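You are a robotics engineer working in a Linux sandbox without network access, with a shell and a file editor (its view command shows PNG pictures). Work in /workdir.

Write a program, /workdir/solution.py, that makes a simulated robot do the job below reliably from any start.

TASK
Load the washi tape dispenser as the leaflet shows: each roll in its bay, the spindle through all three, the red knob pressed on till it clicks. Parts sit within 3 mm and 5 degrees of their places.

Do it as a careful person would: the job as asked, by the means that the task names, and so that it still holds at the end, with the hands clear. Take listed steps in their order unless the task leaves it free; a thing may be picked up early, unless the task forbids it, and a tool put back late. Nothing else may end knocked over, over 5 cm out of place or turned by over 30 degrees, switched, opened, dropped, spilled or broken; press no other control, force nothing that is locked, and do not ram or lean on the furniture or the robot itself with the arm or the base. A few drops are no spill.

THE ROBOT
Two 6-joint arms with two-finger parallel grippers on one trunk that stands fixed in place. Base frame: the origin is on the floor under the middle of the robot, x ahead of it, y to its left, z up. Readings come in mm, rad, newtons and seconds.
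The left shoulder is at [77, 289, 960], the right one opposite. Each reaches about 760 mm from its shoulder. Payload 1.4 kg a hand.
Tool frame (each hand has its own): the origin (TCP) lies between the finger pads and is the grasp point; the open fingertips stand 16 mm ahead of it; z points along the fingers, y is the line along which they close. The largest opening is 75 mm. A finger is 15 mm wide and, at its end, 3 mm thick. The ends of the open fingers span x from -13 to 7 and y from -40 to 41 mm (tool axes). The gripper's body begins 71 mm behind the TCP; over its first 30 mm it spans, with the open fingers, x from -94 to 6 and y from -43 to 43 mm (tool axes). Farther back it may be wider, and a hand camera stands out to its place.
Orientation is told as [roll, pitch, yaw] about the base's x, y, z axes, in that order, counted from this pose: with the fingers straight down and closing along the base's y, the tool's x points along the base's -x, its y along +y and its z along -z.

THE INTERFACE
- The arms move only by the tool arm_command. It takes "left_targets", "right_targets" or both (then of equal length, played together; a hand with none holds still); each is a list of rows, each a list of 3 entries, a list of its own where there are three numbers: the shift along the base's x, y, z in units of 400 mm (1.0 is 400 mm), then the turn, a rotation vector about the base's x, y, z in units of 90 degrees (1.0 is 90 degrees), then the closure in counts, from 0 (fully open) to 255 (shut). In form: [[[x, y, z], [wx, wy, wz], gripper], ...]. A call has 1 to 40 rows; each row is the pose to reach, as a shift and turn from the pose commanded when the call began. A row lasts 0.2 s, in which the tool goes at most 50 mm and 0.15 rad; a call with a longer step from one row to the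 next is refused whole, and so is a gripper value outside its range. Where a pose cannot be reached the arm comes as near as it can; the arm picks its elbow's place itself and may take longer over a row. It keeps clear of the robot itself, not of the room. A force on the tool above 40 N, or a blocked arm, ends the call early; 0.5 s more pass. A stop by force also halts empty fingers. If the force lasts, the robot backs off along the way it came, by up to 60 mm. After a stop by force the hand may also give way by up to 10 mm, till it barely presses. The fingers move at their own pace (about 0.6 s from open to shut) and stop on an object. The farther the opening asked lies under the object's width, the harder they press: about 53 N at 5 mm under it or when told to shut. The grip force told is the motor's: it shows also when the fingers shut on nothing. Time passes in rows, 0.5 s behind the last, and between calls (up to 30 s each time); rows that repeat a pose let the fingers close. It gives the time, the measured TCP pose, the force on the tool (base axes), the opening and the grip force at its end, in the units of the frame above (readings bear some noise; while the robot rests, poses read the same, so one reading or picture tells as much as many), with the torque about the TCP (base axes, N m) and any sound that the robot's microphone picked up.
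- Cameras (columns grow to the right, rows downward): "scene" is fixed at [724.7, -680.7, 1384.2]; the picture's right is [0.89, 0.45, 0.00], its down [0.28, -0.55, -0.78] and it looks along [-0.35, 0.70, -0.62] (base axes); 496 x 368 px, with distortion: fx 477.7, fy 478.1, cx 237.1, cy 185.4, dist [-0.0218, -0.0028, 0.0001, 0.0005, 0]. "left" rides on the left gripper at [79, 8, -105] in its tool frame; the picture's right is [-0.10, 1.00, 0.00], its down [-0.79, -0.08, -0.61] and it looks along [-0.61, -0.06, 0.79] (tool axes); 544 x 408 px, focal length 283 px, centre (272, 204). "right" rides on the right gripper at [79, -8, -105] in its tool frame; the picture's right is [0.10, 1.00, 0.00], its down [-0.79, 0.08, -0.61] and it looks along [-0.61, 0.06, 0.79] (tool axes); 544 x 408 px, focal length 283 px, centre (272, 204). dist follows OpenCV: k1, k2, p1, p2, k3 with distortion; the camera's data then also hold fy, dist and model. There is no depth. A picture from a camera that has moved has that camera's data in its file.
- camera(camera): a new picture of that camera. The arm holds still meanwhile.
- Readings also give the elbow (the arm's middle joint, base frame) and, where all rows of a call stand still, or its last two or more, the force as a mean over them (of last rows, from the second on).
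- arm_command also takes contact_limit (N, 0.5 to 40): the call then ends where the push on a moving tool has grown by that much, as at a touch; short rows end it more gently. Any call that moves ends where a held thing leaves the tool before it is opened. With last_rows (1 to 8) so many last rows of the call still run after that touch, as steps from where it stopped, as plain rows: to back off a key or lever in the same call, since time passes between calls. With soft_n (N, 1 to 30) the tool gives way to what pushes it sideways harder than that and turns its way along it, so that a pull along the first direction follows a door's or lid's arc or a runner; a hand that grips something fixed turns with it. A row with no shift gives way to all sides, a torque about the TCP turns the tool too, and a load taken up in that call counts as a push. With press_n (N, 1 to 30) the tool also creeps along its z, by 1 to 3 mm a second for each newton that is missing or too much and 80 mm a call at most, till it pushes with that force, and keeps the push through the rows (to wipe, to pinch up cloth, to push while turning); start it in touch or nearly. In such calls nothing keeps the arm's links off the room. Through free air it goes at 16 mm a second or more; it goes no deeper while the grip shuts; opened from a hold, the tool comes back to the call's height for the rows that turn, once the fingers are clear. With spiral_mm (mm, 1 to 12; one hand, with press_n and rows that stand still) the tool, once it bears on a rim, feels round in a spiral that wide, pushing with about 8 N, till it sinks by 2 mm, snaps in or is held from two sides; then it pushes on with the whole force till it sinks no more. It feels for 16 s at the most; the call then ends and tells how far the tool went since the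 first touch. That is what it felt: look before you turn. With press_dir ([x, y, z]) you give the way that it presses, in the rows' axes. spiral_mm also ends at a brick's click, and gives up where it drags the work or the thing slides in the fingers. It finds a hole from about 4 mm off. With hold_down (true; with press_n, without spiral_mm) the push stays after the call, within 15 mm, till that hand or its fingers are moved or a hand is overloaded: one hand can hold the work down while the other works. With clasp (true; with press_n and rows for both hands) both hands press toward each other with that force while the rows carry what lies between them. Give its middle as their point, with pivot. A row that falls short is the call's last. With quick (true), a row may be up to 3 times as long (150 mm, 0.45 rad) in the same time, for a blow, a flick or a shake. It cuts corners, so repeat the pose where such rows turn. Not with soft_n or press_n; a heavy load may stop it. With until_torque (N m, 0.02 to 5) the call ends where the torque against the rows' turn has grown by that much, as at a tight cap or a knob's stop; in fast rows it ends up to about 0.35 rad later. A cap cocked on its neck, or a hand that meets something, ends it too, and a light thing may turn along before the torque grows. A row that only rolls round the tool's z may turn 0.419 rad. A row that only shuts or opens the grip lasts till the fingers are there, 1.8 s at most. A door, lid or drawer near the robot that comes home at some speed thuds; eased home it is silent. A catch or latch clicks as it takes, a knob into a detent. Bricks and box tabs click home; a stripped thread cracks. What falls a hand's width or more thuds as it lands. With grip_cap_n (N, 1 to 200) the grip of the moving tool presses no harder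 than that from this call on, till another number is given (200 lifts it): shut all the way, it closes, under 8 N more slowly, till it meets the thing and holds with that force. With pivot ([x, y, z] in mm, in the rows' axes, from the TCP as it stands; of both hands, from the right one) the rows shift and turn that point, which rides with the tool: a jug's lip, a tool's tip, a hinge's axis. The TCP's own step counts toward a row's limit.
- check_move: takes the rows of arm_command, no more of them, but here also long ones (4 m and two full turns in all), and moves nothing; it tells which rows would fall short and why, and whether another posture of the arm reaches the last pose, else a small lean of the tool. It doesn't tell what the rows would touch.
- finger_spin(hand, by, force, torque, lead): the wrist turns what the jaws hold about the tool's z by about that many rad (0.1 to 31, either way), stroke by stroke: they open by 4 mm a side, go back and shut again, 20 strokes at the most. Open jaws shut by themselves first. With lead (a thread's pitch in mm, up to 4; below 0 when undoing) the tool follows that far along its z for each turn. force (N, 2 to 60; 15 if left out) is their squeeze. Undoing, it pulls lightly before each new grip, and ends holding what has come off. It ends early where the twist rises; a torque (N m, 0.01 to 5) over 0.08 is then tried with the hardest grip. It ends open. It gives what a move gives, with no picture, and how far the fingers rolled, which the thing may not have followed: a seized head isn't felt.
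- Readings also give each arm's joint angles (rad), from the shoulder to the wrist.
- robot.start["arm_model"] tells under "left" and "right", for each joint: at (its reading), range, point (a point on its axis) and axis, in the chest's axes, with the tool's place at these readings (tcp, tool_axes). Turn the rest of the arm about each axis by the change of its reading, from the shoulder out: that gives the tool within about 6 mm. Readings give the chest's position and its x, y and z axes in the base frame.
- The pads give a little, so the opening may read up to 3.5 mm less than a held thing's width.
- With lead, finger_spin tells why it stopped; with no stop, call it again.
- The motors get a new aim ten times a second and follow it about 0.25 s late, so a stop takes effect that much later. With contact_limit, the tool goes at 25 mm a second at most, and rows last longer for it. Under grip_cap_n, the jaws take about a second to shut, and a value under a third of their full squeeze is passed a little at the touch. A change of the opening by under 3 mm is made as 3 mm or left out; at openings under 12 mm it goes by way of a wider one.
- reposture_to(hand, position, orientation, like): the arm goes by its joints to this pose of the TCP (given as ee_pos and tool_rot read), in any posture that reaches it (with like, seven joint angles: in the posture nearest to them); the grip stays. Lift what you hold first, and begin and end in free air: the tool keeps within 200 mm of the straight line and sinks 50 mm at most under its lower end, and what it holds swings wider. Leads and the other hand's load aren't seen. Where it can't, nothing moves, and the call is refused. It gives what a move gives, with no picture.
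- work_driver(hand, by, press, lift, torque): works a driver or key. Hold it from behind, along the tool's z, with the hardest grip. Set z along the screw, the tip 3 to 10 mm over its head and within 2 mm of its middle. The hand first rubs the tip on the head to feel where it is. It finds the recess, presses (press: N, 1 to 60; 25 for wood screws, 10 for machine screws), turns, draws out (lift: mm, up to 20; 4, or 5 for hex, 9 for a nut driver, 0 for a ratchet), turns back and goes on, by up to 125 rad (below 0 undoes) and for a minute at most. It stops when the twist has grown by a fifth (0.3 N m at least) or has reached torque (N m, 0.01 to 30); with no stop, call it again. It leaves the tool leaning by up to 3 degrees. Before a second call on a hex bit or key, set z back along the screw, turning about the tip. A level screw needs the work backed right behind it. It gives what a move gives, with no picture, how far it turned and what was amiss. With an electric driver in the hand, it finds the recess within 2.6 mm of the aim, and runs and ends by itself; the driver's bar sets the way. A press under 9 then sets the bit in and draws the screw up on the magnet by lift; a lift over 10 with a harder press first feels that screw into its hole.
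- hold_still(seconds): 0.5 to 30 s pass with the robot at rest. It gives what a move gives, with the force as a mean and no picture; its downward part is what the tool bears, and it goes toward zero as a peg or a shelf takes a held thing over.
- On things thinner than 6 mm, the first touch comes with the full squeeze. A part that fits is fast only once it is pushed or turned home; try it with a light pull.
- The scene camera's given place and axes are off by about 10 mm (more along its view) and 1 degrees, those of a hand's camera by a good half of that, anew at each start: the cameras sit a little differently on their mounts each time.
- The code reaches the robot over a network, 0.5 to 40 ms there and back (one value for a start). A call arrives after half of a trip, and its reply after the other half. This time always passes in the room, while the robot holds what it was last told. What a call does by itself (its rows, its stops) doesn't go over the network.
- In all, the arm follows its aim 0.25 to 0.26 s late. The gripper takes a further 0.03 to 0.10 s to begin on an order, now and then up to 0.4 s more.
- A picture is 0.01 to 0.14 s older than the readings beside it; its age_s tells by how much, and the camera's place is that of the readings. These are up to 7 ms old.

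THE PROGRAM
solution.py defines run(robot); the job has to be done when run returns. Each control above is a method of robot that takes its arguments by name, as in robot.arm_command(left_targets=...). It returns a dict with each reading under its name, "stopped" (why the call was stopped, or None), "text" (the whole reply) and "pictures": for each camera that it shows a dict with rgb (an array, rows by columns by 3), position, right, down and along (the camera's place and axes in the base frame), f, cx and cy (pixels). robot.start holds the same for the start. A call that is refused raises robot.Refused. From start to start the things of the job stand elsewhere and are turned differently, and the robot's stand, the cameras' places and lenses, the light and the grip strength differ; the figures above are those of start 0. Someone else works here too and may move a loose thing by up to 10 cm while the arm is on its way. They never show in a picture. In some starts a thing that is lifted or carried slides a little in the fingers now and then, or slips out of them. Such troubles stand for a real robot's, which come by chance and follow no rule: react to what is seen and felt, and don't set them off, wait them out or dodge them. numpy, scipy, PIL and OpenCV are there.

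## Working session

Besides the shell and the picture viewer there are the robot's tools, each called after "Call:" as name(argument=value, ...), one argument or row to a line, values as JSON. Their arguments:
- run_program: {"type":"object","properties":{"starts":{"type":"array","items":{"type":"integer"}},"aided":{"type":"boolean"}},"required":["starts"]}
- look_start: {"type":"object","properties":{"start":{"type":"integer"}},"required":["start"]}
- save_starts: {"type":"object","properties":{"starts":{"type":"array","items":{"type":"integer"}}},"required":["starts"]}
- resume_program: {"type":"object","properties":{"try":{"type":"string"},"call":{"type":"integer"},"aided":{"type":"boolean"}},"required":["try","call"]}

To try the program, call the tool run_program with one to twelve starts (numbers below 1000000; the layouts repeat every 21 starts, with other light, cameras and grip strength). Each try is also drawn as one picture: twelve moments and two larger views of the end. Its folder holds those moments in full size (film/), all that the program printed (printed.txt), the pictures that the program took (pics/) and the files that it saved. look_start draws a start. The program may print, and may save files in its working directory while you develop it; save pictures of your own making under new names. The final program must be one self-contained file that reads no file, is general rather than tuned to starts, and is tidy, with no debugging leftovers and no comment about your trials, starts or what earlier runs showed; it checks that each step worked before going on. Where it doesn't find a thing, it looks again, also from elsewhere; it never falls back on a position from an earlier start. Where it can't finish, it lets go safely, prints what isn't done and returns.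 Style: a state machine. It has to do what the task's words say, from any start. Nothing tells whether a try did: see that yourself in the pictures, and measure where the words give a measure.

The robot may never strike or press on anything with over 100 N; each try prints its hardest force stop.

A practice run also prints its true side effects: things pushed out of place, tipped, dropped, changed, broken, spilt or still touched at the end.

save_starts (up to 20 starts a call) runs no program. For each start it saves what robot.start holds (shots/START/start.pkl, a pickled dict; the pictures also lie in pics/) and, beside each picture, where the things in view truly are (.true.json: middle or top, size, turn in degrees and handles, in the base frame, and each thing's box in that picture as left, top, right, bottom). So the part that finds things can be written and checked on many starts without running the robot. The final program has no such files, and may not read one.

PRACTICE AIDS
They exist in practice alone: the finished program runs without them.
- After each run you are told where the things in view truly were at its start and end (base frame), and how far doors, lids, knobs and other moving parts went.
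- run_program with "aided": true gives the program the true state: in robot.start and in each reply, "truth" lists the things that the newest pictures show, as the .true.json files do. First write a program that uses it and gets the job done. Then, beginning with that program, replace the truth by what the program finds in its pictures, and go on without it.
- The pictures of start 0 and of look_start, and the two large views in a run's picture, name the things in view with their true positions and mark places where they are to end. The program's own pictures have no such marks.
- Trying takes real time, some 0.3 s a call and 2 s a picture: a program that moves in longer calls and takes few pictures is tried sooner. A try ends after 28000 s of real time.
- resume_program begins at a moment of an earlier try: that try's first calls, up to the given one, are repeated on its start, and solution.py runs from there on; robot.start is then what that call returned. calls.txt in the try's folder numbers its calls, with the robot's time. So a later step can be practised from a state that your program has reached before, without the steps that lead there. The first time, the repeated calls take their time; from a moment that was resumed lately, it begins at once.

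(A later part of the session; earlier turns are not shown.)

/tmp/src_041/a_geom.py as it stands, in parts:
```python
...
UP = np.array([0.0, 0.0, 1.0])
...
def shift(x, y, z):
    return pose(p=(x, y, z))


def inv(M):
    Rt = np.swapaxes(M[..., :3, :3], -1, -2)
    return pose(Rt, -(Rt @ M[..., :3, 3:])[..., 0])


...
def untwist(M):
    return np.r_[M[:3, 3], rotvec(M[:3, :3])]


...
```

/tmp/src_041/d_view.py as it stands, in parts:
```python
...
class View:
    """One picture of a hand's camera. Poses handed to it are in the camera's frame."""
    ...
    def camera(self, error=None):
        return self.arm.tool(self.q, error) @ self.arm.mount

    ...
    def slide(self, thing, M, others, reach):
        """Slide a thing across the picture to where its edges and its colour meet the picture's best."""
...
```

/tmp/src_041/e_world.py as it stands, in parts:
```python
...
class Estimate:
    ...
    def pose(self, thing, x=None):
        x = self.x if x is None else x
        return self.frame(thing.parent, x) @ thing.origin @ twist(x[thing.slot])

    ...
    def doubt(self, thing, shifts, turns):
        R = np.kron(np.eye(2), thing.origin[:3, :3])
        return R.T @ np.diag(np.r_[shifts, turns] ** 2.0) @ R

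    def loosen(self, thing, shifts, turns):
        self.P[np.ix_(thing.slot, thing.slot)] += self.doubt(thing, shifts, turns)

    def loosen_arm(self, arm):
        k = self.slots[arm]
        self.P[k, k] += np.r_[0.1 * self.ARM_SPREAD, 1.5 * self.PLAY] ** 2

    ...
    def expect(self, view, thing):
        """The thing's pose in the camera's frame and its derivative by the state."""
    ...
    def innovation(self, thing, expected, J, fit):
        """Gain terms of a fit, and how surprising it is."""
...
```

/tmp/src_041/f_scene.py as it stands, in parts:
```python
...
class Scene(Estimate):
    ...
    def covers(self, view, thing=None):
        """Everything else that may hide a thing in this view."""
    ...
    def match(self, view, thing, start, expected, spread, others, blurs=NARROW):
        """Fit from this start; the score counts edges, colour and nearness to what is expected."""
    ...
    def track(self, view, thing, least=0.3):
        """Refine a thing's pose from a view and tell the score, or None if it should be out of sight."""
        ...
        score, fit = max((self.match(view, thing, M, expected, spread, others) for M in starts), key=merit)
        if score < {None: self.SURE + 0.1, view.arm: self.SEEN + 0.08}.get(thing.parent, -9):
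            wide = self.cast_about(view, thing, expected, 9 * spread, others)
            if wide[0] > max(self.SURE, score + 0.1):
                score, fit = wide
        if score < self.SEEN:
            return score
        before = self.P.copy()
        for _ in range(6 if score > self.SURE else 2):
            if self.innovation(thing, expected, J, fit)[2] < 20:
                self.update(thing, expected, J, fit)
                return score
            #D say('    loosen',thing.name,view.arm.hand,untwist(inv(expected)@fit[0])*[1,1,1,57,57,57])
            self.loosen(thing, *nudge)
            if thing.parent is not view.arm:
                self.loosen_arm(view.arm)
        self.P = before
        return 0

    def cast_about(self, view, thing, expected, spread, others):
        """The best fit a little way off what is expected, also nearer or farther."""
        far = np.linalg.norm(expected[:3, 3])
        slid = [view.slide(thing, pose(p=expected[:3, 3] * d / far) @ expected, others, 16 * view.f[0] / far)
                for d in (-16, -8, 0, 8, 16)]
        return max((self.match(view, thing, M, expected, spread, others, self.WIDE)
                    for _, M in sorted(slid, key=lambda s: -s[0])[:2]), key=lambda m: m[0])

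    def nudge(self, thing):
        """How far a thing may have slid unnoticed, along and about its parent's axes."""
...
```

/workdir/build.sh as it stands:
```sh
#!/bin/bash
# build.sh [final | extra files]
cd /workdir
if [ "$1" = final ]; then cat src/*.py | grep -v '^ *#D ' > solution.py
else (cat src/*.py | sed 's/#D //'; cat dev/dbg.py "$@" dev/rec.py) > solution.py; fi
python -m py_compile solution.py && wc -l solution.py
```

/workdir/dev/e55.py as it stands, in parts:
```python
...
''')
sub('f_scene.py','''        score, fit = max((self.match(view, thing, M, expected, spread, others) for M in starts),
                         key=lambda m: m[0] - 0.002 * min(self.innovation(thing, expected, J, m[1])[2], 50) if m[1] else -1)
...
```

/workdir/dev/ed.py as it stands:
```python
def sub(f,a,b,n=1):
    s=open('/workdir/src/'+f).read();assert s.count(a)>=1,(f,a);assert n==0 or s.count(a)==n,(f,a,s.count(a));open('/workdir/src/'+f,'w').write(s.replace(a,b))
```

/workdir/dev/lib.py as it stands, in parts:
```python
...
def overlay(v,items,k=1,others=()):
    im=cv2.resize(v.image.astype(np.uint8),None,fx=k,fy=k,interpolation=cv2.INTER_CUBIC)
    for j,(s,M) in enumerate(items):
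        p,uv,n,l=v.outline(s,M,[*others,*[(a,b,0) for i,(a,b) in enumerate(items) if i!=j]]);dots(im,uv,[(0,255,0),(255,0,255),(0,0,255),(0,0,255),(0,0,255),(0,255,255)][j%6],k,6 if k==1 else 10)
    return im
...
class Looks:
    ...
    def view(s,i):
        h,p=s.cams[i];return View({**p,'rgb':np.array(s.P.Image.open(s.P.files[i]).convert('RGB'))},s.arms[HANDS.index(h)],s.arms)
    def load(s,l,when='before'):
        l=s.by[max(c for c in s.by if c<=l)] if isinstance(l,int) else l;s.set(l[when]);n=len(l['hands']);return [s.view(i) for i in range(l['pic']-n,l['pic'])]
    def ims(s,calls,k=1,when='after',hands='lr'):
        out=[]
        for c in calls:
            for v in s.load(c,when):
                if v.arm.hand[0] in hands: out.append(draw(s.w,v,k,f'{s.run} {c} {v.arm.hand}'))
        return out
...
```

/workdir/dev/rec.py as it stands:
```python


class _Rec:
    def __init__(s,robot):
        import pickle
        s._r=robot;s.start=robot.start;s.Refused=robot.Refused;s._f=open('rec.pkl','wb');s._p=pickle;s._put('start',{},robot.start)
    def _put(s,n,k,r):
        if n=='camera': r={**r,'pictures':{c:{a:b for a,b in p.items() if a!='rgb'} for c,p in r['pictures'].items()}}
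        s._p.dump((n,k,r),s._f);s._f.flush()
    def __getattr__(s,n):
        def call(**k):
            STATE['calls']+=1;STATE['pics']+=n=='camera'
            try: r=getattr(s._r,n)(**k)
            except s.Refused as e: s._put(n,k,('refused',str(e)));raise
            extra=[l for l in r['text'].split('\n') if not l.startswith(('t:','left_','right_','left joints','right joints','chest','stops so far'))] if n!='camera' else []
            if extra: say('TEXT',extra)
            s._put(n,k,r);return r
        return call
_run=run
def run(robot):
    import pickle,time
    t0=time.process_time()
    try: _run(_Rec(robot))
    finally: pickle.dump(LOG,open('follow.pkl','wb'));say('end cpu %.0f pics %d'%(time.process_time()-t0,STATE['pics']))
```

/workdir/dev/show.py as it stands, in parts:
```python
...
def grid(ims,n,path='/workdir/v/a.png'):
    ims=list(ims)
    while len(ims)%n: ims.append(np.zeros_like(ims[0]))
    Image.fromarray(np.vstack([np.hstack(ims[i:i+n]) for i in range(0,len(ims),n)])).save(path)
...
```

```bash
cd /workdir/dev; export OMP_NUM_THREADS=1 OPENBLAS_NUM_THREADS=1; sed -n 1,45p ../runs/043_start164/log.txt | grep -v finding | tail -32; sed -n 56,130p ../src/e_world.py; cat > t6.py <<'E'
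from lib import *
from PIL import Image
L=Looks('043_start164')
call=int(sys.argv[1])
for name in ('057_right','059_right','066_right','084_right'):
    V=L.load(call,'after');w=L.w;v=[v for v in V if v.arm.hand=='right'][0]
    i=L.by[call]['pic']-len(V)+V.index(v);h,p=L.cams[i]
    v=View({**p,'rgb':np.array(Image.open(f'/workdir/runs/042_start164/pics/{name}.png').convert('RGB'))},v.arm,L.arms)
    t=w.stand;o=t.origin@np.eye(4);before=w.pose(t)
    others=w.covers(v,t);expected,J=w.expect(v,t);spread=J@w.P@J.T+w.doubt(t,*w.nudge(t))
    n=w.match(v,t,expected,expected,spread,others);c=w.cast_about(v,t,expected,9*spread,others)
    print(name,t.parent.hand,'narrow %.2f'%n[0],'wide %.2f'%c[0],untwist(inv(expected)@c[1][0])*[1,1,1,57,57,57],'chi %.0f'%w.innovation(t,expected,J,c[1])[2])
    s=w.track(v,t);print('   track',s,untwist(inv(before)@w.pose(t))*[1,1,1,57,57,57])
E
python t6.py $(grep "pic .* r stand" ../runs/043_start164/log.txt | awk 'NR==4{print $1}')
```

```text
  9 find stand 0.65
  9 find teal 0.71
  9 find pink 0.59
  9 find yellow 0.64
  9 find spindle 0.65
  9 find knob 0.82
  9 == STATE choose
  9 CHECKPOINT choose
  9 world sta(566,-45,734|-86) tea(565,-230,744|72) pin(566,124,742|138) yel(458,41,747|113) spi(463,-134,758|103) kno(466,116,743|-58) table 734.2
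  9 goal [560. -40.] -90 [] now -1.3 then -0.2
  9 == STATE fetch stand right 1.7 [560. -40.]
  9 CHECKPOINT fetch
  9 go left 1 2.0
 10 go right 1 2.0
 13     pic 8 r stand 0.73 
 13     pic 8 r teal 0.78 
 13     pic 8 l stand 0.80 
 13     pic 8 l teal 0.70 
 13     pic 8 l pink 0.66 
 13     pic 8 l yellow 0.63 
 13     pic 8 l spindle 0.75 
 13     pic 8 l knob 0.88 
 14   glide right 0 miss 0.9 [ 0.6 -0.   0.6]
 15     pic 9 r stand 0.69 
 16   glide right 0 miss 1.1 [ 1.  -0.2  0.1]
 17     pic 10 r stand 0.72 
 18 clasp stand 12.0 [-1.1 -0.1  0.1  0.1 -0.2 -0.2]
 20   glide right 0 miss 2.9 [-1.6 -0.6  2.3]
 21     pic 11 r stand 0.72 
 21 == STATE set_down
 21 CHECKPOINT set_down
 21 go right 1 2.0
    def frame(self, parent, x):
        if parent is None:
            return shift(0, 0, x[self.TABLE])
        return parent.tool(error=x[self.slots[parent]]) if isinstance(parent, Arm) else self.pose(parent, x)

    def pose(self, thing, x=None):
        x = self.x if x is None else x
        return self.frame(thing.parent, x) @ thing.origin @ twist(x[thing.slot])

    def put(self, thing, M, shifts, turns, parent=None):
        """Set a thing's pose anew, with its uncertainty along and about the parent's axes."""
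        thing.parent, thing.origin = parent, inv(self.frame(parent, self.x)) @ M
        self.x[thing.slot] = self.P[thing.slot] = self.P[:, thing.slot] = 0
        self.loosen(thing, shifts, turns)

    def lay(self, thing, M, shift_by, turn_by):
        self.put(thing, M, (shift_by, shift_by, 0.15), (0.1 * DEG, 0.1 * DEG, turn_by))

    def doubt(self, thing, shifts, turns):
        R = np.kron(np.eye(2), thing.origin[:3, :3])
        return R.T @ np.diag(np.r_[shifts, turns] ** 2.0) @ R

    def loosen(self, thing, shifts, turns):
        self.P[np.ix_(thing.slot, thing.slot)] += self.doubt(thing, shifts, turns)

    def loosen_arm(self, arm):
        k = self.slots[arm]
        self.P[k, k] += np.r_[0.1 * self.ARM_SPREAD, 1.5 * self.PLAY] ** 2

    def age(self, arm, q):
        """Forget as much of the arm's play as it has moved."""
        keep = np.exp(-np.abs(q - self.last_q[arm]).max() / 0.6 - 0.01)
        k = self.slots[arm][12:]
        self.x[k] *= keep
        self.P[k] *= keep
        self.P[:, k] *= keep
        self.P[k, k] += (1 - keep ** 2) * self.PLAY ** 2
        self.last_q[arm], arm.error = q, self.x[self.slots[arm]]

    def expect(self, view, thing):
        """The thing's pose in the camera's frame and its derivative by the state."""
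        def relative(x):
            return inv(view.camera(x[self.slots[view.arm]])) @ self.pose(thing, x)
        used, link = [self.TABLE, *self.slots[view.arm]], thing
        while isinstance(link, Thing):
            used, link = used + [*link.slot], link.parent
        M, J = relative(self.x), np.zeros((6, len(self.x)))
        for i in {*used, *self.slots.get(link, [])}:
            D = inv(M) @ relative(self.x + 1e-6 * (np.arange(len(self.x)) == i))
            J[:, i] = np.array([*D[:3, 3], D[2, 1], D[0, 2], D[1, 0]]) / 1e-6
        return M, J

    def innovation(self, thing, expected, J, fit):
        """Gain terms of a fit, and how surprising it is."""
        M, H, g = fit[:3]
        ray = np.r_[inv(M)[:3, 3] * 0.005, 0, 0, 0]
        spin = 0.2 * DEG if thing is self.stand else 3.0
        floor = np.diag(np.r_[[np.linalg.norm(ray) / 5] * 3, spin, 0.2 * DEG, 0.2 * DEG] ** 2) + np.outer(ray, ray)
        residual = g + H @ untwist(inv(expected) @ M)
        soften = np.linalg.inv(np.eye(6) + H @ (J @ self.P @ J.T + floor))
        miss = np.linalg.solve(H + 1e-3 * np.diag([1, 1, 1, 300, 300, 300]), residual)
        return soften @ H, soften @ residual, miss @ soften @ H @ miss

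    def update(self, thing, expected, J, fit):
        H, g, _ = self.innovation(thing, expected, J, fit)
        K = self.P @ J.T
        self.x += K @ g
        self.P -= K @ H @ K.T
        self.P = (self.P + self.P.T) / 2
        for other in self.things.values():
            if other.origin is not None:
                other.origin = other.origin @ twist(self.x[other.slot])
                self.x[other.slot] = 0
        for arm in self.arms:
            arm.error = self.x[self.slots[arm]]
057_right right narrow 0.72 wide 0.72 [ 0.  -1.4 -0.3 -0.1  0.  -0.1] chi 23
   track 0.7219984443817353 [-0.  -1.3 -0.4 -0.1  0.  -0. ]
059_right right narrow 0.00 wide 0.22 [  3.7  -6.  -17.7 -10.   -3.6  -0.7] chi 5631
   track 0.0005720247118768673 [0. 0. 0. 0. 0. 0.]
066_right right narrow 0.02 wide 0.25 [  1.1  -0.5 -14.   -4.3  -1.2  -0.2] chi 2089
   track 0.10054382205479001 [0. 0. 0. 0. 0. 0.]
084_right right narrow 0.02 wide 0.24 [  1.4  -0.5 -14.9  -4.9  -1.4  -0.2] chi 2426
   track 0.015688260122393355 [0. 0. 0. 0. 0. 0.]
```

```bash
cd /workdir/dev; export OMP_NUM_THREADS=1 OPENBLAS_NUM_THREADS=1; grep -n "def fit" -A52 ../src/d_view.py; grep -n "def slide" -A24 ../src/d_view.py; cat > t7.py <<'E'
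from lib import *
from PIL import Image
L=Looks('043_start164');call=21;ims=[]
for name in ('059_right','066_right','084_right'):
    V=L.load(call,'after');w=L.w;v=[v for v in V if v.arm.hand=='right'][0]
    i=L.by[call]['pic']-len(V)+V.index(v);h,p=L.cams[i]
    v=View({**p,'rgb':np.array(Image.open(f'/workdir/runs/042_start164/pics/{name}.png').convert('RGB'))},v.arm,L.arms)
    t=w.stand;others=w.covers(v,t);expected,J=w.expect(v,t);spread=J@w.P@J.T+w.doubt(t,*w.nudge(t))
    res=[]
    for dz in (0,8,16,24):
        for k in (9,100):
            M=inv(v.camera())@shift(0,0,-dz)@w.pose(t)
            s,f=w.match(v,t,M,M,k*spread,others,w.WIDE);res.append((s,f[0]))
            print(name,dz,k,'%.2f'%s,untwist(inv(expected)@f[0])*[1,1,1,57,57,57])
    ims.append(overlay(v,[(t.solid,max(res,key=lambda r:r[0])[1])],1,others))
grid(ims,3)
E
python t7.py
```

```text
137:    def fit(self, solid, M, expected, spread, others, blurs):
138-        """Fit a solid's edges to the picture from pose M on; `spread` is the covariance of `expected`."""
139-        prior = np.linalg.inv(spread)
140-        for blur in blurs:
141-            points, uv, normals, length = self.outline(solid, M, others)
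142-            if length.sum() < 20:
143-                return None
144-            steps = self.steps(uv, normals, int(2.5 * blur + 1.5))
145-            for _ in range(4):
146-                H, g, _ = self.pull(M, points, uv, normals, length, steps, blur)
147-                M = M @ twist(np.linalg.solve(H + prior, g + prior @ untwist(inv(M) @ expected)))
148-        return (M, *self.pull(M, points, uv, normals, length, steps, 0.8))
149-
150-    def patch(self, thing, M, others):
151-        """Pixels of points on the thing's faces that are in sight."""
152-        points = apply(M, thing.solid.skin(inv(M)[:3, 3]))
153-        return self.project(points[self.sees(points, others)])
154-
155-    def slide(self, thing, M, others, reach):
156-        """Slide a thing across the picture to where its edges and its colour meet the picture's best."""
157-        if "directions" not in self.cache:
158-            soft = cv2.GaussianBlur(self.image, (0, 0), 1.0)
159-            gx, gy = (cv2.Sobel(soft, -1, k, 1 - k) / (16 + 0.24 * soft.mean(2, keepdims=True)) for k in (1, 0))
160-            maps = [((gx * float(c) + gy * float(s)) ** 2).sum(2) for c, s in circle(1, 16)[:8]]
161-            maps = [cv2.GaussianBlur(m / (1 + m), (0, 0), 1.3) for m in maps]
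162-            self.cache["directions"] = [np.pad(m - 0.7 * o, 60) for m, o in zip(maps, maps[4:] + maps[:4])]
163-        _, uv, normals, length = self.outline(thing.solid, M, others)
164-        patch, reach = self.patch(thing, M, others), int(min(reach, 60))
165-        if length.sum() < 20 or len(patch) < 5:
166-            return 0, M
167-
168-        def window(image, pixel):
169-            x, y = np.round(pixel).astype(int) + 60
170-            return image[y - reach:y + reach + 1, x - reach:x + reach + 1]
171-        ways = np.round(np.arctan2(normals[:, 1], normals[:, 0]) * 8 / np.pi).astype(int) % 8
172-        some, colour = range(0, len(uv), len(uv) // 200 + 1), np.pad(self.colour(thing.name), 60)
173-        maps = self.cache["directions"]
174-        total = sum(length[i] * window(maps[ways[i]], uv[i]) for i in some) / (length[some].sum() + 20)
175-        total *= 0.1 + np.mean([window(colour, p) for p in patch[::len(patch) // 60 + 1]], 0)
176-        best = np.array(np.unravel_index(total.argmax(), total.shape))[::-1] - reach
177-        a, b = (unit([*(uv.mean(0) + d - self.centre) / self.f, 1]) for d in (0, best))
178-        return total.max(), pose(rot(np.cross(a, b))) @ M
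179-
180-
181-def locate_camera(arm, views):
182-    """Find where the camera sits on the hand from the outline of the open fingers."""
183-    view, given = views[0], inv(arm.given_mount)
184-    points, tangents = finger_outline(arm.side, view.width)
185-    light = cv2.GaussianBlur(np.mean([np.log(v.image.mean(2) + 10) for v in views], 0), (0, 0), 2.5)
186-    grid = np.mgrid[-20:21:2, -20:21:2, -20:21:2].reshape(3, -1).T
187-    uv, normals, _ = view.normals(apply(given, points) + grid[:, None], tangents @ given[:3, :3].T)
188-    rise = (view.sample(light, uv + 4 * normals) - view.sample(light, uv - 4 * normals)).clip(-0.6, 0.6)
189-    M = shift(*grid[(rise * view.inside(uv)).mean(1).argmax()]) @ given
155:    def slide(self, thing, M, others, reach):
156-        """Slide a thing across the picture to where its edges and its colour meet the picture's best."""
157-        if "directions" not in self.cache:
158-            soft = cv2.GaussianBlur(self.image, (0, 0), 1.0)
159-            gx, gy = (cv2.Sobel(soft, -1, k, 1 - k) / (16 + 0.24 * soft.mean(2, keepdims=True)) for k in (1, 0))
160-            maps = [((gx * float(c) + gy * float(s)) ** 2).sum(2) for c, s in circle(1, 16)[:8]]
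161-            maps = [cv2.GaussianBlur(m / (1 + m), (0, 0), 1.3) for m in maps]
162-            self.cache["directions"] = [np.pad(m - 0.7 * o, 60) for m, o in zip(maps, maps[4:] + maps[:4])]
163-        _, uv, normals, length = self.outline(thing.solid, M, others)
164-        patch, reach = self.patch(thing, M, others), int(min(reach, 60))
165-        if length.sum() < 20 or len(patch) < 5:
166-            return 0, M
167-
168-        def window(image, pixel):
169-            x, y = np.round(pixel).astype(int) + 60
170-            return image[y - reach:y + reach + 1, x - reach:x + reach + 1]
171-        ways = np.round(np.arctan2(normals[:, 1], normals[:, 0]) * 8 / np.pi).astype(int) % 8
172-        some, colour = range(0, len(uv), len(uv) // 200 + 1), np.pad(self.colour(thing.name), 60)
173-        maps = self.cache["directions"]
174-        total = sum(length[i] * window(maps[ways[i]], uv[i]) for i in some) / (length[some].sum() + 20)
175-        total *= 0.1 + np.mean([window(colour, p) for p in patch[::len(patch) // 60 + 1]], 0)
176-        best = np.array(np.unravel_index(total.argmax(), total.shape))[::-1] - reach
177-        a, b = (unit([*(uv.mean(0) + d - self.centre) / self.f, 1]) for d in (0, best))
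178-        return total.max(), pose(rot(np.cross(a, b))) @ M
179-
059_right 0 9 -0.02 [-0.2 -0.6  1.1 -0.6  1.9  2.1]
059_right 0 100 -0.02 [-0.3 -0.5  1.1 -0.5  2.1  2.3]
059_right 8 9 0.18 [  2.6   2.6 -12.9   0.   -2.6   0.3]
059_right 8 100 0.19 [  2.7   2.3 -13.1  -0.4  -2.8   0.1]
059_right 16 9 0.08 [  2.5  -1.  -18.   -1.1   1.7  -1.8]
059_right 16 100 0.09 [  2.5  -1.  -18.1  -1.1   1.7  -1.8]
059_right 24 9 0.67 [  4.1  -1.7 -23.   -1.4  -3.6  -0.5]
059_right 24 100 0.67 [  4.1  -1.7 -23.   -1.4  -3.7  -0.5]
066_right 0 9 0.06 [-0.3  5.4 -4.1  0.2  0.7  0.3]
066_right 0 100 0.03 [-0.6  4.5 -3.3  0.3  1.1  1.1]
066_right 8 9 0.24 [  0.6   3.5 -11.2   0.9  -0.6   0.2]
066_right 8 100 0.24 [  0.6   3.4 -11.2   0.9  -0.6   0.2]
066_right 16 9 0.26 [  0.3   8.9 -20.1   8.9  -0.7   0.3]
066_right 16 100 0.25 [ -0.    8.8 -19.9   8.9  -0.2   0.6]
066_right 24 9 0.68 [  1.7  -0.8 -21.8  -0.6  -1.5  -0.4]
066_right 24 100 0.68 [  1.7  -0.8 -21.8  -0.6  -1.5  -0.4]
084_right 0 9 0.01 [-0.2  2.7 -2.6 -2.2  0.8  0.6]
084_right 0 100 0.01 [-0.2  2.1 -1.9 -2.1  0.8  0.9]
084_right 8 9 0.24 [  0.8   3.8 -11.3   1.2  -0.8   0.3]
084_right 8 100 0.24 [  0.9   3.8 -11.3   1.2  -0.8   0.3]
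084_right 16 9 0.27 [ -0.3   9.4 -21.7   8.2  -0.1   0.9]
084_right 16 100 0.27 [ -0.3   9.4 -21.7   8.2  -0.1   0.9]
084_right 24 9 0.69 [  2.   -0.6 -22.   -0.5  -1.8  -0.4]
084_right 24 100 0.69 [  2.   -0.6 -22.   -0.5  -1.8  -0.4]
```

```bash
cd /workdir/dev; export OMP_NUM_THREADS=1 OPENBLAS_NUM_THREADS=1; cat > e2.py <<'E'
from ed import sub
sub('f_scene.py','''        """The best fit a little way off what is expected, also nearer or farther."""
        far = np.linalg.norm(expected[:3, 3])
        slid = [view.slide(thing, pose(p=expected[:3, 3] * d / far) @ expected, others, 16 * view.f[0] / far)
                for d in (-16, -8, 0, 8, 16)]
''','''        """The best fit a little way off what is expected, also nearer or farther, or slid down in the fingers."""
        far = np.linalg.norm(expected[:3, 3])
        steps = [expected[:3, 3] * d / far for d in (-16, -8, 0, 8, 16)]
        steps += [-d * UP @ view.camera()[:3, :3] for d in (12, 18, 24) if thing.parent is view.arm]
        slid = [view.slide(thing, pose(p=step) @ expected, others, 16 * view.f[0] / far) for step in steps]
''')
sub('f_scene.py','''        for _ in range(6 if score > self.SURE else 2):
''','''        for attempt in range(6 if score > self.SURE else 2):
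''')
sub('f_scene.py','''            self.loosen(thing, *nudge)
            if thing.parent is not view.arm:
                self.loosen_arm(view.arm)
''','''            if thing.parent is view.arm:
                self.loosen(thing, *np.multiply(nudge, max(attempt, 1)))
            else:
                self.loosen(thing, *nudge)
                self.loosen_arm(view.arm)
''')
E
PYTHONPATH=. python e2.py; python t6.py 21; cat f1.py | head -30
```

```text
057_right right narrow 0.72 wide 0.72 [ 0.  -1.4 -0.3 -0.1  0.  -0.1] chi 23
   track 0.7219984443817353 [-0.  -1.3 -0.4 -0.1  0.  -0. ]
059_right right narrow 0.00 wide 0.67 [  4.1  -1.7 -23.   -1.4  -3.6  -0.5] chi 6107
   track 0.6740210041945379 [  4.1  -1.7 -23.   -1.4  -3.6  -0.5]
066_right right narrow 0.02 wide 0.68 [  1.7  -0.8 -21.7  -0.6  -1.5  -0.4] chi 4598
   track 0.678766587769541 [  1.8  -1.  -21.6  -0.6  -1.5  -0.4]
084_right right narrow 0.02 wide 0.69 [  2.   -0.6 -22.   -0.5  -1.8  -0.4] chi 4686
   track 0.6872434453660202 [  2.1  -0.7 -21.8  -0.5  -1.8  -0.4]
# f1.py run call name: repeat the search that starts at this checkpoint
import os;os.environ['D']='1'
from r1 import *
class Got(Exception): pass
def views_at(run,call):
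    job=job_at(run,call);R=Replay(run);R.i=call;R.k=sum(x[0]=='camera' for x in R.R[:call+1]);job.robot=R
    def loc(v): raise Got(v)
    job.locate=loc;o=STATE['out'];STATE['out']=open(os.devnull,'w')
    try: job.search()
    except Got as g: STATE['out']=o;del job.locate;return job,g.args[0]
if __name__=='__main__':
  for a in sys.argv[1:]:
    run,call=a.split(':');job,V=views_at(run,int(call));t0=time.time();job.locate(V);report(job);print(run,'%.0f s'%(time.time()-t0),[(t.name,job.world.loaded(t)) for t in job.parts if t.parent is job.stand])
```

```bash
cd /workdir; ./build.sh final; cp solution.py /tmp/final_044.py; rm -rf /tmp/src_044; cp -r src /tmp/src_044; diff /tmp/final_041.py solution.py; awk 'length>120' solution.py | wc -l
```

```text
2339 solution.py
1002c1002
<         for _ in range(6 if score > self.SURE else 2):
---
>         for attempt in range(6 if score > self.SURE else 2):
1006,1007c1006,1009
<             self.loosen(thing, *nudge)
<             if thing.parent is not view.arm:
---
>             if thing.parent is view.arm:
>                 self.loosen(thing, *np.multiply(nudge, max(attempt, 1)))
>             else:
>                 self.loosen(thing, *nudge)
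1013c1015
<         """The best fit a little way off what is expected, also nearer or farther."""
---
>         """The best fit a little way off what is expected, also nearer or farther, or slid down in the fingers."""
1015,1016c1017,1019
<         slid = [view.slide(thing, pose(p=expected[:3, 3] * d / far) @ expected, others, 16 * view.f[0] / far)
<                 for d in (-16, -8, 0, 8, 16)]
---
>         steps = [expected[:3, 3] * d / far for d in (-16, -8, 0, 8, 16)]
>         steps += [-d * UP @ view.camera()[:3, :3] for d in (12, 18, 24) if thing.parent is view.arm]
>         slid = [view.slide(thing, pose(p=step) @ expected, others, 16 * view.f[0] / far) for step in steps]
0
```

Call:
run_program(
  starts=[172,173,174,175,176,177,178,179,180,181,182,183],
)

```text
start 172: the program ran to its end; ended at 446 s after 275 calls; force stops 0; side effects: none; picture: runs/044_start172/film.png
truly, at the start (base frame, mm): dispenser stand middle [557.0, -25.0, 772.0], turned -58.0 degrees; teal washi roll middle [346.0, 5.0, 750.0], turned 155.0 degrees; pink washi roll middle [302.0, 69.0, 748.0], turned 50.0 degrees; yellow washi roll middle [466.0, 107.0, 753.0], turned -58.0 degrees; spindle middle [532.0, -171.0, 764.0], turned -49.0 degrees; red end knob middle [452.0, -65.0, 749.0], turned -117.0 degrees; spindle rest middle [536.0, -176.0, 752.0], turned -49.0 degrees; dispenser leaflet middle [659.0, 119.0, 880.0], turned -45.0 degrees; red-wheeled roller middle [701.0, -291.0, 767.0], turned 105.0 degrees; roller rest middle [716.0, -260.0, 754.0], turned -45.0 degrees; plain fluted roller middle [738.0, -238.0, 767.0], turned 87.0 degrees
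truly, at the end (base frame, mm): dispenser stand middle [517.0, 3.0, 772.0], turned -39.0 degrees; teal washi roll middle [501.0, 28.0, 783.0], turned -129.0 degrees; pink washi roll middle [521.0, 12.0, 783.0], turned -129.0 degrees; yellow washi roll middle [541.0, -5.0, 783.0], turned 51.0 degrees; spindle middle [524.0, 8.0, 783.0], turned -129.0 degrees; red end knob middle [475.0, 48.0, 783.0], turned 51.0 degrees; spindle rest middle [535.0, -175.0, 752.0], turned -48.0 degrees; dispenser leaflet middle [659.0, 119.0, 880.0], turned -45.0 degrees

start 173: the program ran to its end; ended at 499 s after 302 calls; force stops 0; side effects: none; picture: runs/044_start173/film.png
truly, at the start (base frame, mm): dispenser stand middle [561.0, -11.0, 772.0], turned 140.0 degrees; teal washi roll middle [423.0, 81.0, 750.0], turned -91.0 degrees; pink washi roll middle [303.0, 52.0, 748.0], turned 150.0 degrees; yellow washi roll middle [378.0, 16.0, 753.0], turned 126.0 degrees; spindle middle [540.0, -171.0, 764.0], turned -59.0 degrees; red end knob middle [461.0, -99.0, 749.0], turned 152.0 degrees; spindle rest middle [543.0, -176.0, 752.0], turned -59.0 degrees; dispenser leaflet middle [652.0, 129.0, 880.0], turned -45.0 degrees
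truly, at the end (base frame, mm): dispenser stand middle [519.0, -20.0, 772.0], turned -50.0 degrees; teal washi roll middle [509.0, 6.0, 783.0], turned 40.0 degrees; pink washi roll middle [525.0, -13.0, 783.0], turned 40.0 degrees; yellow washi roll middle [541.0, -33.0, 783.0], turned 40.0 degrees; spindle middle [528.0, -16.0, 783.0], turned -140.0 degrees; red end knob middle [487.0, 32.0, 783.0], turned -140.0 degrees; spindle rest middle [543.0, -176.0, 752.0], turned -59.0 degrees; dispenser leaflet middle [652.0, 129.0, 880.0], turned -45.0 degrees

start 174: the program ran to its end; ended at 467 s after 284 calls; force stops 0; side effects: none; picture: runs/044_start174/film.png
truly, at the start (base frame, mm): dispenser stand middle [571.0, -173.0, 772.0], turned -19.0 degrees; teal washi roll middle [490.0, -43.0, 750.0], turned -15.0 degrees; pink washi roll middle [408.0, 6.0, 748.0], turned -126.0 degrees; yellow washi roll middle [388.0, -149.0, 753.0], turned 53.0 degrees; spindle middle [528.0, -306.0, 764.0], turned -40.0 degrees; red end knob middle [314.0, -76.0, 749.0], turned -144.0 degrees; spindle rest middle [533.0, -310.0, 752.0], turned -40.0 degrees; dispenser leaflet middle [652.0, -12.0, 880.0], turned -45.0 degrees; red-wheeled roller middle [700.0, -432.0, 767.0], turned 105.0 degrees; roller rest middle [716.0, -402.0, 754.0], turned -45.0 degrees
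truly, at the end (base frame, mm): dispenser stand middle [538.0, -163.0, 772.0], turned -60.0 degrees; teal washi roll middle [532.0, -135.0, 783.0], turned 30.0 degrees; pink washi roll middle [545.0, -157.0, 783.0], turned 30.0 degrees; yellow washi roll middle [558.0, -179.0, 783.0], turned -150.0 degrees; spindle middle [547.0, -161.0, 783.0], turned -150.0 degrees; red end knob middle [516.0, -106.0, 783.0], turned 30.0 degrees; spindle rest middle [533.0, -310.0, 752.0], turned -40.0 degrees

start 175: the program ran to its end; ended at 591 s after 363 calls; force stops 0; side effects: none; picture: runs/044_start175/film.png
truly, at the start (base frame, mm): dispenser stand middle [589.0, 91.0, 772.0], turned 146.0 degrees; teal washi roll middle [513.0, 188.0, 750.0], turned 46.0 degrees; pink washi roll middle [457.0, 263.0, 748.0], turned -12.0 degrees; yellow washi roll middle [388.0, 139.0, 753.0], turned -23.0 degrees; spindle middle [494.0, 43.0, 764.0], turned -40.0 degrees; red end knob middle [475.0, -19.0, 749.0], turned 15.0 degrees; spindle rest middle [499.0, 39.0, 752.0], turned -40.0 degrees; dispenser leaflet middle [667.0, 262.0, 880.0], turned -45.0 degrees
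truly, at the end (base frame, mm): dispenser stand middle [534.0, 163.0, 772.0], turned -60.0 degrees; teal washi roll middle [528.0, 191.0, 783.0], turned 30.0 degrees; pink washi roll middle [541.0, 170.0, 783.0], turned 30.0 degrees; yellow washi roll middle [554.0, 147.0, 783.0], turned 30.0 degrees; spindle middle [544.0, 165.0, 783.0], turned -150.0 degrees; red end knob middle [512.0, 220.0, 783.0], turned 30.0 degrees; dispenser leaflet middle [667.0, 262.0, 880.0], turned -45.0 degrees; spindle rest middle [497.0, 39.0, 752.0], turned -42.0 degrees

start 176: the program ran to its end; ended at 179 s after 79 calls; force stops 0; side effects: none; picture: runs/044_start176/film.png
truly, at the start (base frame, mm): dispenser stand middle [510.0, 46.0, 772.0], turned -55.0 degrees; teal washi roll middle [434.0, 163.0, 750.0], turned 47.0 degrees; pink washi roll middle [605.0, -83.0, 748.0], turned 3.0 degrees; yellow washi roll middle [317.0, 46.0, 753.0], turned 117.0 degrees; spindle middle [501.0, -140.0, 764.0], turned -54.0 degrees; red end knob middle [394.0, 26.0, 749.0], turned -73.0 degrees; spindle rest middle [505.0, -145.0, 752.0], turned -54.0 degrees; dispenser leaflet middle [652.0, 129.0, 880.0], turned -45.0 degrees
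truly, at the end (base frame, mm): dispenser stand middle [459.0, 70.0, 781.0], turned -56.0 degrees; teal washi roll middle [434.0, 163.0, 750.0], turned 47.0 degrees; pink washi roll middle [605.0, -83.0, 748.0], turned 3.0 degrees; yellow washi roll middle [317.0, 46.0, 753.0], turned 117.0 degrees; spindle middle [501.0, -140.0, 764.0], turned -54.0 degrees; red end knob middle [394.0, 26.0, 749.0], turned -73.0 degrees; spindle rest middle [505.0, -145.0, 752.0], turned -54.0 degrees; dispenser leaflet middle [652.0, 129.0, 880.0], turned -45.0 degrees
fetch: stopped in row 7 (left hand): the held thing left the tool; the commanded pose is now the measured one
Not done: the teal roll isn't in its place.
Not done: the pink roll isn't in its place.
Not done: the yellow roll isn't in its place.
Not done: the spindle isn't in its place.
Not done: the knob isn't in its place.

start 177: the program ran to its end; ended at 492 s after 307 calls; force stops 0; side effects: none; picture: runs/044_start177/film.png
truly, at the start (base frame, mm): dispenser stand middle [547.0, -28.0, 772.0], turned -91.0 degrees; teal washi roll middle [436.0, -11.0, 750.0], turned 14.0 degrees; pink washi roll middle [503.0, 162.0, 748.0], turned -18.0 degrees; yellow washi roll middle [416.0, 134.0, 753.0], turned 61.0 degrees; spindle middle [487.0, -186.0, 764.0], turned -103.0 degrees; red end knob middle [504.0, 241.0, 749.0], turned -169.0 degrees; spindle rest middle [486.0, -192.0, 752.0], turned -103.0 degrees; red-wheeled roller middle [440.0, -351.0, 767.0], turned 60.0 degrees; roller rest middle [472.0, -340.0, 754.0], turned -90.0 degrees; plain fluted roller middle [504.0, -340.0, 767.0], turned 42.0 degrees; dispenser leaflet middle [708.0, -37.0, 880.0], turned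 -90.0 degrees; bearing block middle [417.0, -510.0, 752.0], turned -90.0 degrees
truly, at the end (base frame, mm): dispenser stand middle [551.0, -29.0, 772.0], turned -92.0 degrees; teal washi roll middle [561.0, -1.0, 783.0], turned -2.0 degrees; pink washi roll middle [560.0, -26.0, 783.0], turned 178.0 degrees; yellow washi roll middle [559.0, -53.0, 783.0], turned 178.0 degrees; spindle middle [560.0, -31.0, 783.0], turned 178.0 degrees; red end knob middle [562.0, 32.0, 783.0], turned 178.0 degrees; red-wheeled roller middle [440.0, -351.0, 767.0], turned 60.0 degrees; roller rest middle [472.0, -340.0, 754.0], turned -90.0 degrees; plain fluted roller middle [504.0, -340.0, 767.0], turned 42.0 degrees; spindle rest middle [485.0, -192.0, 752.0], turned -103.0 degrees; bearing block middle [417.0, -510.0, 752.0], turned -90.0 degrees
fetch: stopped in row 5 (left hand): the held thing left the tool; the commanded pose is now the measured one

start 178: the program ran to its end; ended at 609 s after 365 calls; force stops 0; side effects: none; picture: runs/044_start178/film.png
truly, at the start (base frame, mm): dispenser stand middle [580.0, -94.0, 772.0], turned -3.0 degrees; teal washi roll middle [541.0, 181.0, 750.0], turned 115.0 degrees; pink washi roll middle [450.0, 139.0, 748.0], turned 71.0 degrees; yellow washi roll middle [602.0, 85.0, 753.0], turned 165.0 degrees; spindle middle [459.0, 24.0, 764.0], turned -110.0 degrees; red end knob middle [534.0, 248.0, 749.0], turned 24.0 degrees; spindle rest middle [457.0, 18.0, 752.0], turned -110.0 degrees; red-wheeled roller middle [490.0, -301.0, 767.0], turned 60.0 degrees; roller rest middle [522.0, -290.0, 754.0], turned -90.0 degrees; plain fluted roller middle [554.0, -290.0, 767.0], turned 42.0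 degrees
truly, at the end (base frame, mm): dispenser stand middle [583.0, 41.0, 772.0], turned -80.0 degrees; teal washi roll middle [586.0, 70.0, 783.0], turned 10.0 degrees; pink washi roll middle [591.0, 45.0, 783.0], turned -170.0 degrees; yellow washi roll middle [596.0, 19.0, 783.0], turned 10.0 degrees; spindle middle [592.0, 40.0, 783.0], turned -170.0 degrees; red end knob middle [581.0, 102.0, 783.0], turned 10.0 degrees; red-wheeled roller middle [490.0, -301.0, 767.0], turned 60.0 degrees; bearing block middle [467.0, -460.0, 752.0], turned -90.0 degrees; roller rest middle [522.0, -290.0, 754.0], turned -90.0 degrees; plain fluted roller middle [554.0, -290.0, 767.0], turned 42.0 degrees; bearing block middle [467.0, -520.0, 752.0], turned -90.0 degrees; spindle rest middle [457.0, 18.0, 752.0], turned -110.0 degrees
fetch: stopped in row 6 (right hand): the held thing left the tool; the commanded pose is now the measured one

start 179: the program ran to its end; ended at 443 s after 266 calls; force stops 0; side effects: none; picture: runs/044_start179/film.png
truly, at the start (base frame, mm): dispenser stand middle [579.0, -40.0, 772.0], turned -34.0 degrees; teal washi roll middle [360.0, 65.0, 750.0], turned 101.0 degrees; pink washi roll middle [454.0, 144.0, 748.0], turned 141.0 degrees; yellow washi roll middle [485.0, 73.0, 753.0], turned 117.0 degrees; spindle middle [477.0, -96.0, 764.0], turned -32.0 degrees; red end knob middle [326.0, 126.0, 749.0], turned -33.0 degrees; spindle rest middle [482.0, -99.0, 752.0], turned -32.0 degrees
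truly, at the end (base frame, mm): dispenser stand middle [518.0, 41.0, 772.0], turned -50.0 degrees; teal washi roll middle [507.0, 68.0, 783.0], turned -140.0 degrees; pink washi roll middle [523.0, 49.0, 783.0], turned -140.0 degrees; yellow washi roll middle [541.0, 28.0, 783.0], turned -140.0 degrees; spindle middle [527.0, 45.0, 783.0], turned -140.0 degrees; red end knob middle [486.0, 93.0, 783.0], turned 40.0 degrees; spindle rest middle [481.0, -100.0, 752.0], turned -33.0 degrees; dispenser leaflet middle [637.0, 147.0, 880.0], turned -45.0 degrees
fetch: the yellow isn't where it was expected

start 180: the program ran to its end; ended at 493 s after 304 calls; force stops 0; side effects: none; picture: runs/044_start180/film.png
truly, at the start (base frame, mm): dispenser stand middle [551.0, -64.0, 772.0], turned -41.0 degrees; teal washi roll middle [432.0, 33.0, 750.0], turned -152.0 degrees; pink washi roll middle [348.0, 3.0, 748.0], turned -148.0 degrees; yellow washi roll middle [417.0, -94.0, 753.0], turned -63.0 degrees; spindle middle [519.0, -220.0, 764.0], turned -59.0 degrees; red end knob middle [695.0, -166.0, 749.0], turned -80.0 degrees; spindle rest middle [522.0, -225.0, 752.0], turned -59.0 degrees; dispenser leaflet middle [652.0, 58.0, 880.0], turned -45.0 degrees
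truly, at the end (base frame, mm): dispenser stand middle [537.0, -56.0, 772.0], turned -50.0 degrees; teal washi roll middle [526.0, -30.0, 783.0], turned -140.0 degrees; pink washi roll middle [543.0, -49.0, 783.0], turned 40.0 degrees; yellow washi roll middle [559.0, -68.0, 783.0], turned 40.0 degrees; spindle middle [545.0, -52.0, 783.0], turned -140.0 degrees; red end knob middle [505.0, -4.0, 783.0], turned 40.0 degrees; spindle rest middle [522.0, -225.0, 752.0], turned -59.0 degrees

start 181: the program ran to its end; ended at 541 s after 334 calls; force stops 0; side effects: washi spindle on the floor; picture: runs/044_start181/film.png
truly, at the start (base frame, mm): dispenser stand middle [547.0, 69.0, 772.0], turned 41.0 degrees; teal washi roll middle [429.0, 178.0, 750.0], turned -144.0 degrees; pink washi roll middle [276.0, 226.0, 748.0], turned 136.0 degrees; yellow washi roll middle [330.0, 76.0, 753.0], turned -165.0 degrees; spindle middle [452.0, -5.0, 764.0], turned -41.0 degrees; red end knob middle [339.0, 251.0, 749.0], turned 152.0 degrees; spindle rest middle [456.0, -9.0, 752.0], turned -41.0 degrees; dispenser leaflet middle [617.0, 235.0, 880.0], turned -45.0 degrees; red-wheeled roller middle [665.0, -184.0, 767.0], turned 105.0 degrees; roller rest middle [680.0, -154.0, 754.0], turned -45.0 degrees; plain fluted roller middle [703.0, -132.0, 767.0], turned 87.0 degrees
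truly, at the end (base frame, mm): dispenser stand middle [481.0, 76.0, 772.0], turned -40.0 degrees; teal washi roll middle [467.0, 101.0, 783.0], turned -130.0 degrees; pink washi roll middle [485.0, 85.0, 784.0], turned 51.0 degrees; yellow washi roll middle [505.0, 68.0, 783.0], turned -130.0 degrees; spindle middle [523.0, -221.0, 69.0], turned -83.0 degrees; red end knob middle [339.0, 251.0, 749.0], turned 152.0 degrees; spindle rest middle [456.0, -9.0, 752.0], turned -41.0 degrees; roller rest middle [680.0, -154.0, 754.0], turned -45.0 degrees; red-wheeled roller middle [665.0, -184.0, 767.0], turned 105.0 degrees; plain fluted roller middle [703.0, -132.0, 767.0], turned 87.0 degrees; dispenser leaflet middle [617.0, 235.0, 880.0], turned -45.0 degrees
fetch: the stand isn't where it was expected
thread_spindle: something is in the way
set_down: a pose is out of reach
set_down: a pose is out of reach
set_down: a pose is out of reach
set_down: a pose is out of reach
set_down: a pose is out of reach
set_down: a pose is out of reach
set_down: a pose is out of reach
set_down: a pose is out of reach
set_down: a pose is out of reach
set_down: a pose is out of reach
set_down: a pose is out of reach
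set_down: a pose is out of reach
give_up: a pose is out of reach
give_up: a pose is out of reach
release: a pose is out of reach
Not done: the spindle isn't in its place.
Not done: the knob isn't in its place.

start 182: the program ran to its end; ended at 499 s after 295 calls; force stops 0; side effects: none; picture: runs/044_start182/film.png
truly, at the start (base frame, mm): dispenser stand middle [539.0, 63.0, 772.0], turned -171.0 degrees; teal washi roll middle [542.0, 164.0, 750.0], turned 1.0 degrees; pink washi roll middle [560.0, 234.0, 748.0], turned 108.0 degrees; yellow washi roll middle [596.0, -43.0, 753.0], turned 19.0 degrees; spindle middle [533.0, -133.0, 764.0], turned -87.0 degrees; red end knob middle [475.0, -46.0, 749.0], turned 129.0 degrees; spindle rest middle [533.0, -140.0, 752.0], turned -87.0 degrees; red-wheeled roller middle [490.0, -301.0, 767.0], turned 60.0 degrees; roller rest middle [522.0, -290.0, 754.0], turned -90.0 degrees; plain fluted roller middle [554.0, -290.0, 767.0], turned 42.0 degrees; bearing block middle [467.0, -460.0, 752.0], turned -90.0 degrees
truly, at the end (base frame, mm): dispenser stand middle [538.0, 42.0, 772.0], turned -70.0 degrees; teal washi roll middle [537.0, 71.0, 783.0], turned -160.0 degrees; pink washi roll middle [545.0, 47.0, 783.0], turned 20.0 degrees; yellow washi roll middle [554.0, 22.0, 783.0], turned -160.0 degrees; spindle middle [547.0, 43.0, 783.0], turned -161.0 degrees; red end knob middle [526.0, 102.0, 783.0], turned -161.0 degrees; red-wheeled roller middle [490.0, -301.0, 767.0], turned 60.0 degrees; bearing block middle [467.0, -460.0, 752.0], turned -90.0 degrees; roller rest middle [522.0, -290.0, 754.0], turned -90.0 degrees; plain fluted roller middle [554.0, -290.0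, 767.0], turned 42.0 degrees; bearing block middle [467.0, -520.0, 752.0], turned -90.0 degrees; spindle rest middle [532.0, -140.0, 752.0], turned -88.0 degrees

start 183: the program ran to its end; ended at 490 s after 289 calls; force stops 0; side effects: none; picture: runs/044_start183/film.png
truly, at the start (base frame, mm): dispenser stand middle [535.0, 62.0, 772.0], turned 134.0 degrees; teal washi roll middle [409.0, 194.0, 750.0], turned -11.0 degrees; pink washi roll middle [274.0, 212.0, 748.0], turned 89.0 degrees; yellow washi roll middle [334.0, 157.0, 753.0], turned 56.0 degrees; spindle middle [457.0, -14.0, 764.0], turned -57.0 degrees; red end knob middle [375.0, 77.0, 749.0], turned 159.0 degrees; spindle rest middle [461.0, -19.0, 752.0], turned -57.0 degrees; dispenser leaflet middle [649.0, 167.0, 880.0], turned -47.0 degrees; red-wheeled roller middle [665.0, -184.0, 767.0], turned 105.0 degrees; roller rest middle [680.0, -154.0, 754.0], turned -45.0 degrees; plain fluted roller middle [703.0, -132.0, 767.0], turned 87.0 degrees
truly, at the end (base frame, mm): dispenser stand middle [477.0, 99.0, 772.0], turned -50.0 degrees; teal washi roll middle [467.0, 126.0, 783.0], turned 40.0 degrees; pink washi roll middle [483.0, 107.0, 783.0], turned -140.0 degrees; yellow washi roll middle [499.0, 87.0, 783.0], turned -140.0 degrees; spindle middle [486.0, 103.0, 783.0], turned -140.0 degrees; red end knob middle [445.0, 151.0, 783.0], turned -140.0 degrees; dispenser leaflet middle [649.0, 167.0, 880.0], turned -47.0 degrees; spindle rest middle [459.0, -20.0, 752.0], turned -59.0 degrees
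thread_spindle: right hand out of reach, approached as far as the arm can: row 6 (row 6: the arm would meet the other arm; short by 4.0 mm and 0.017 rad)
```

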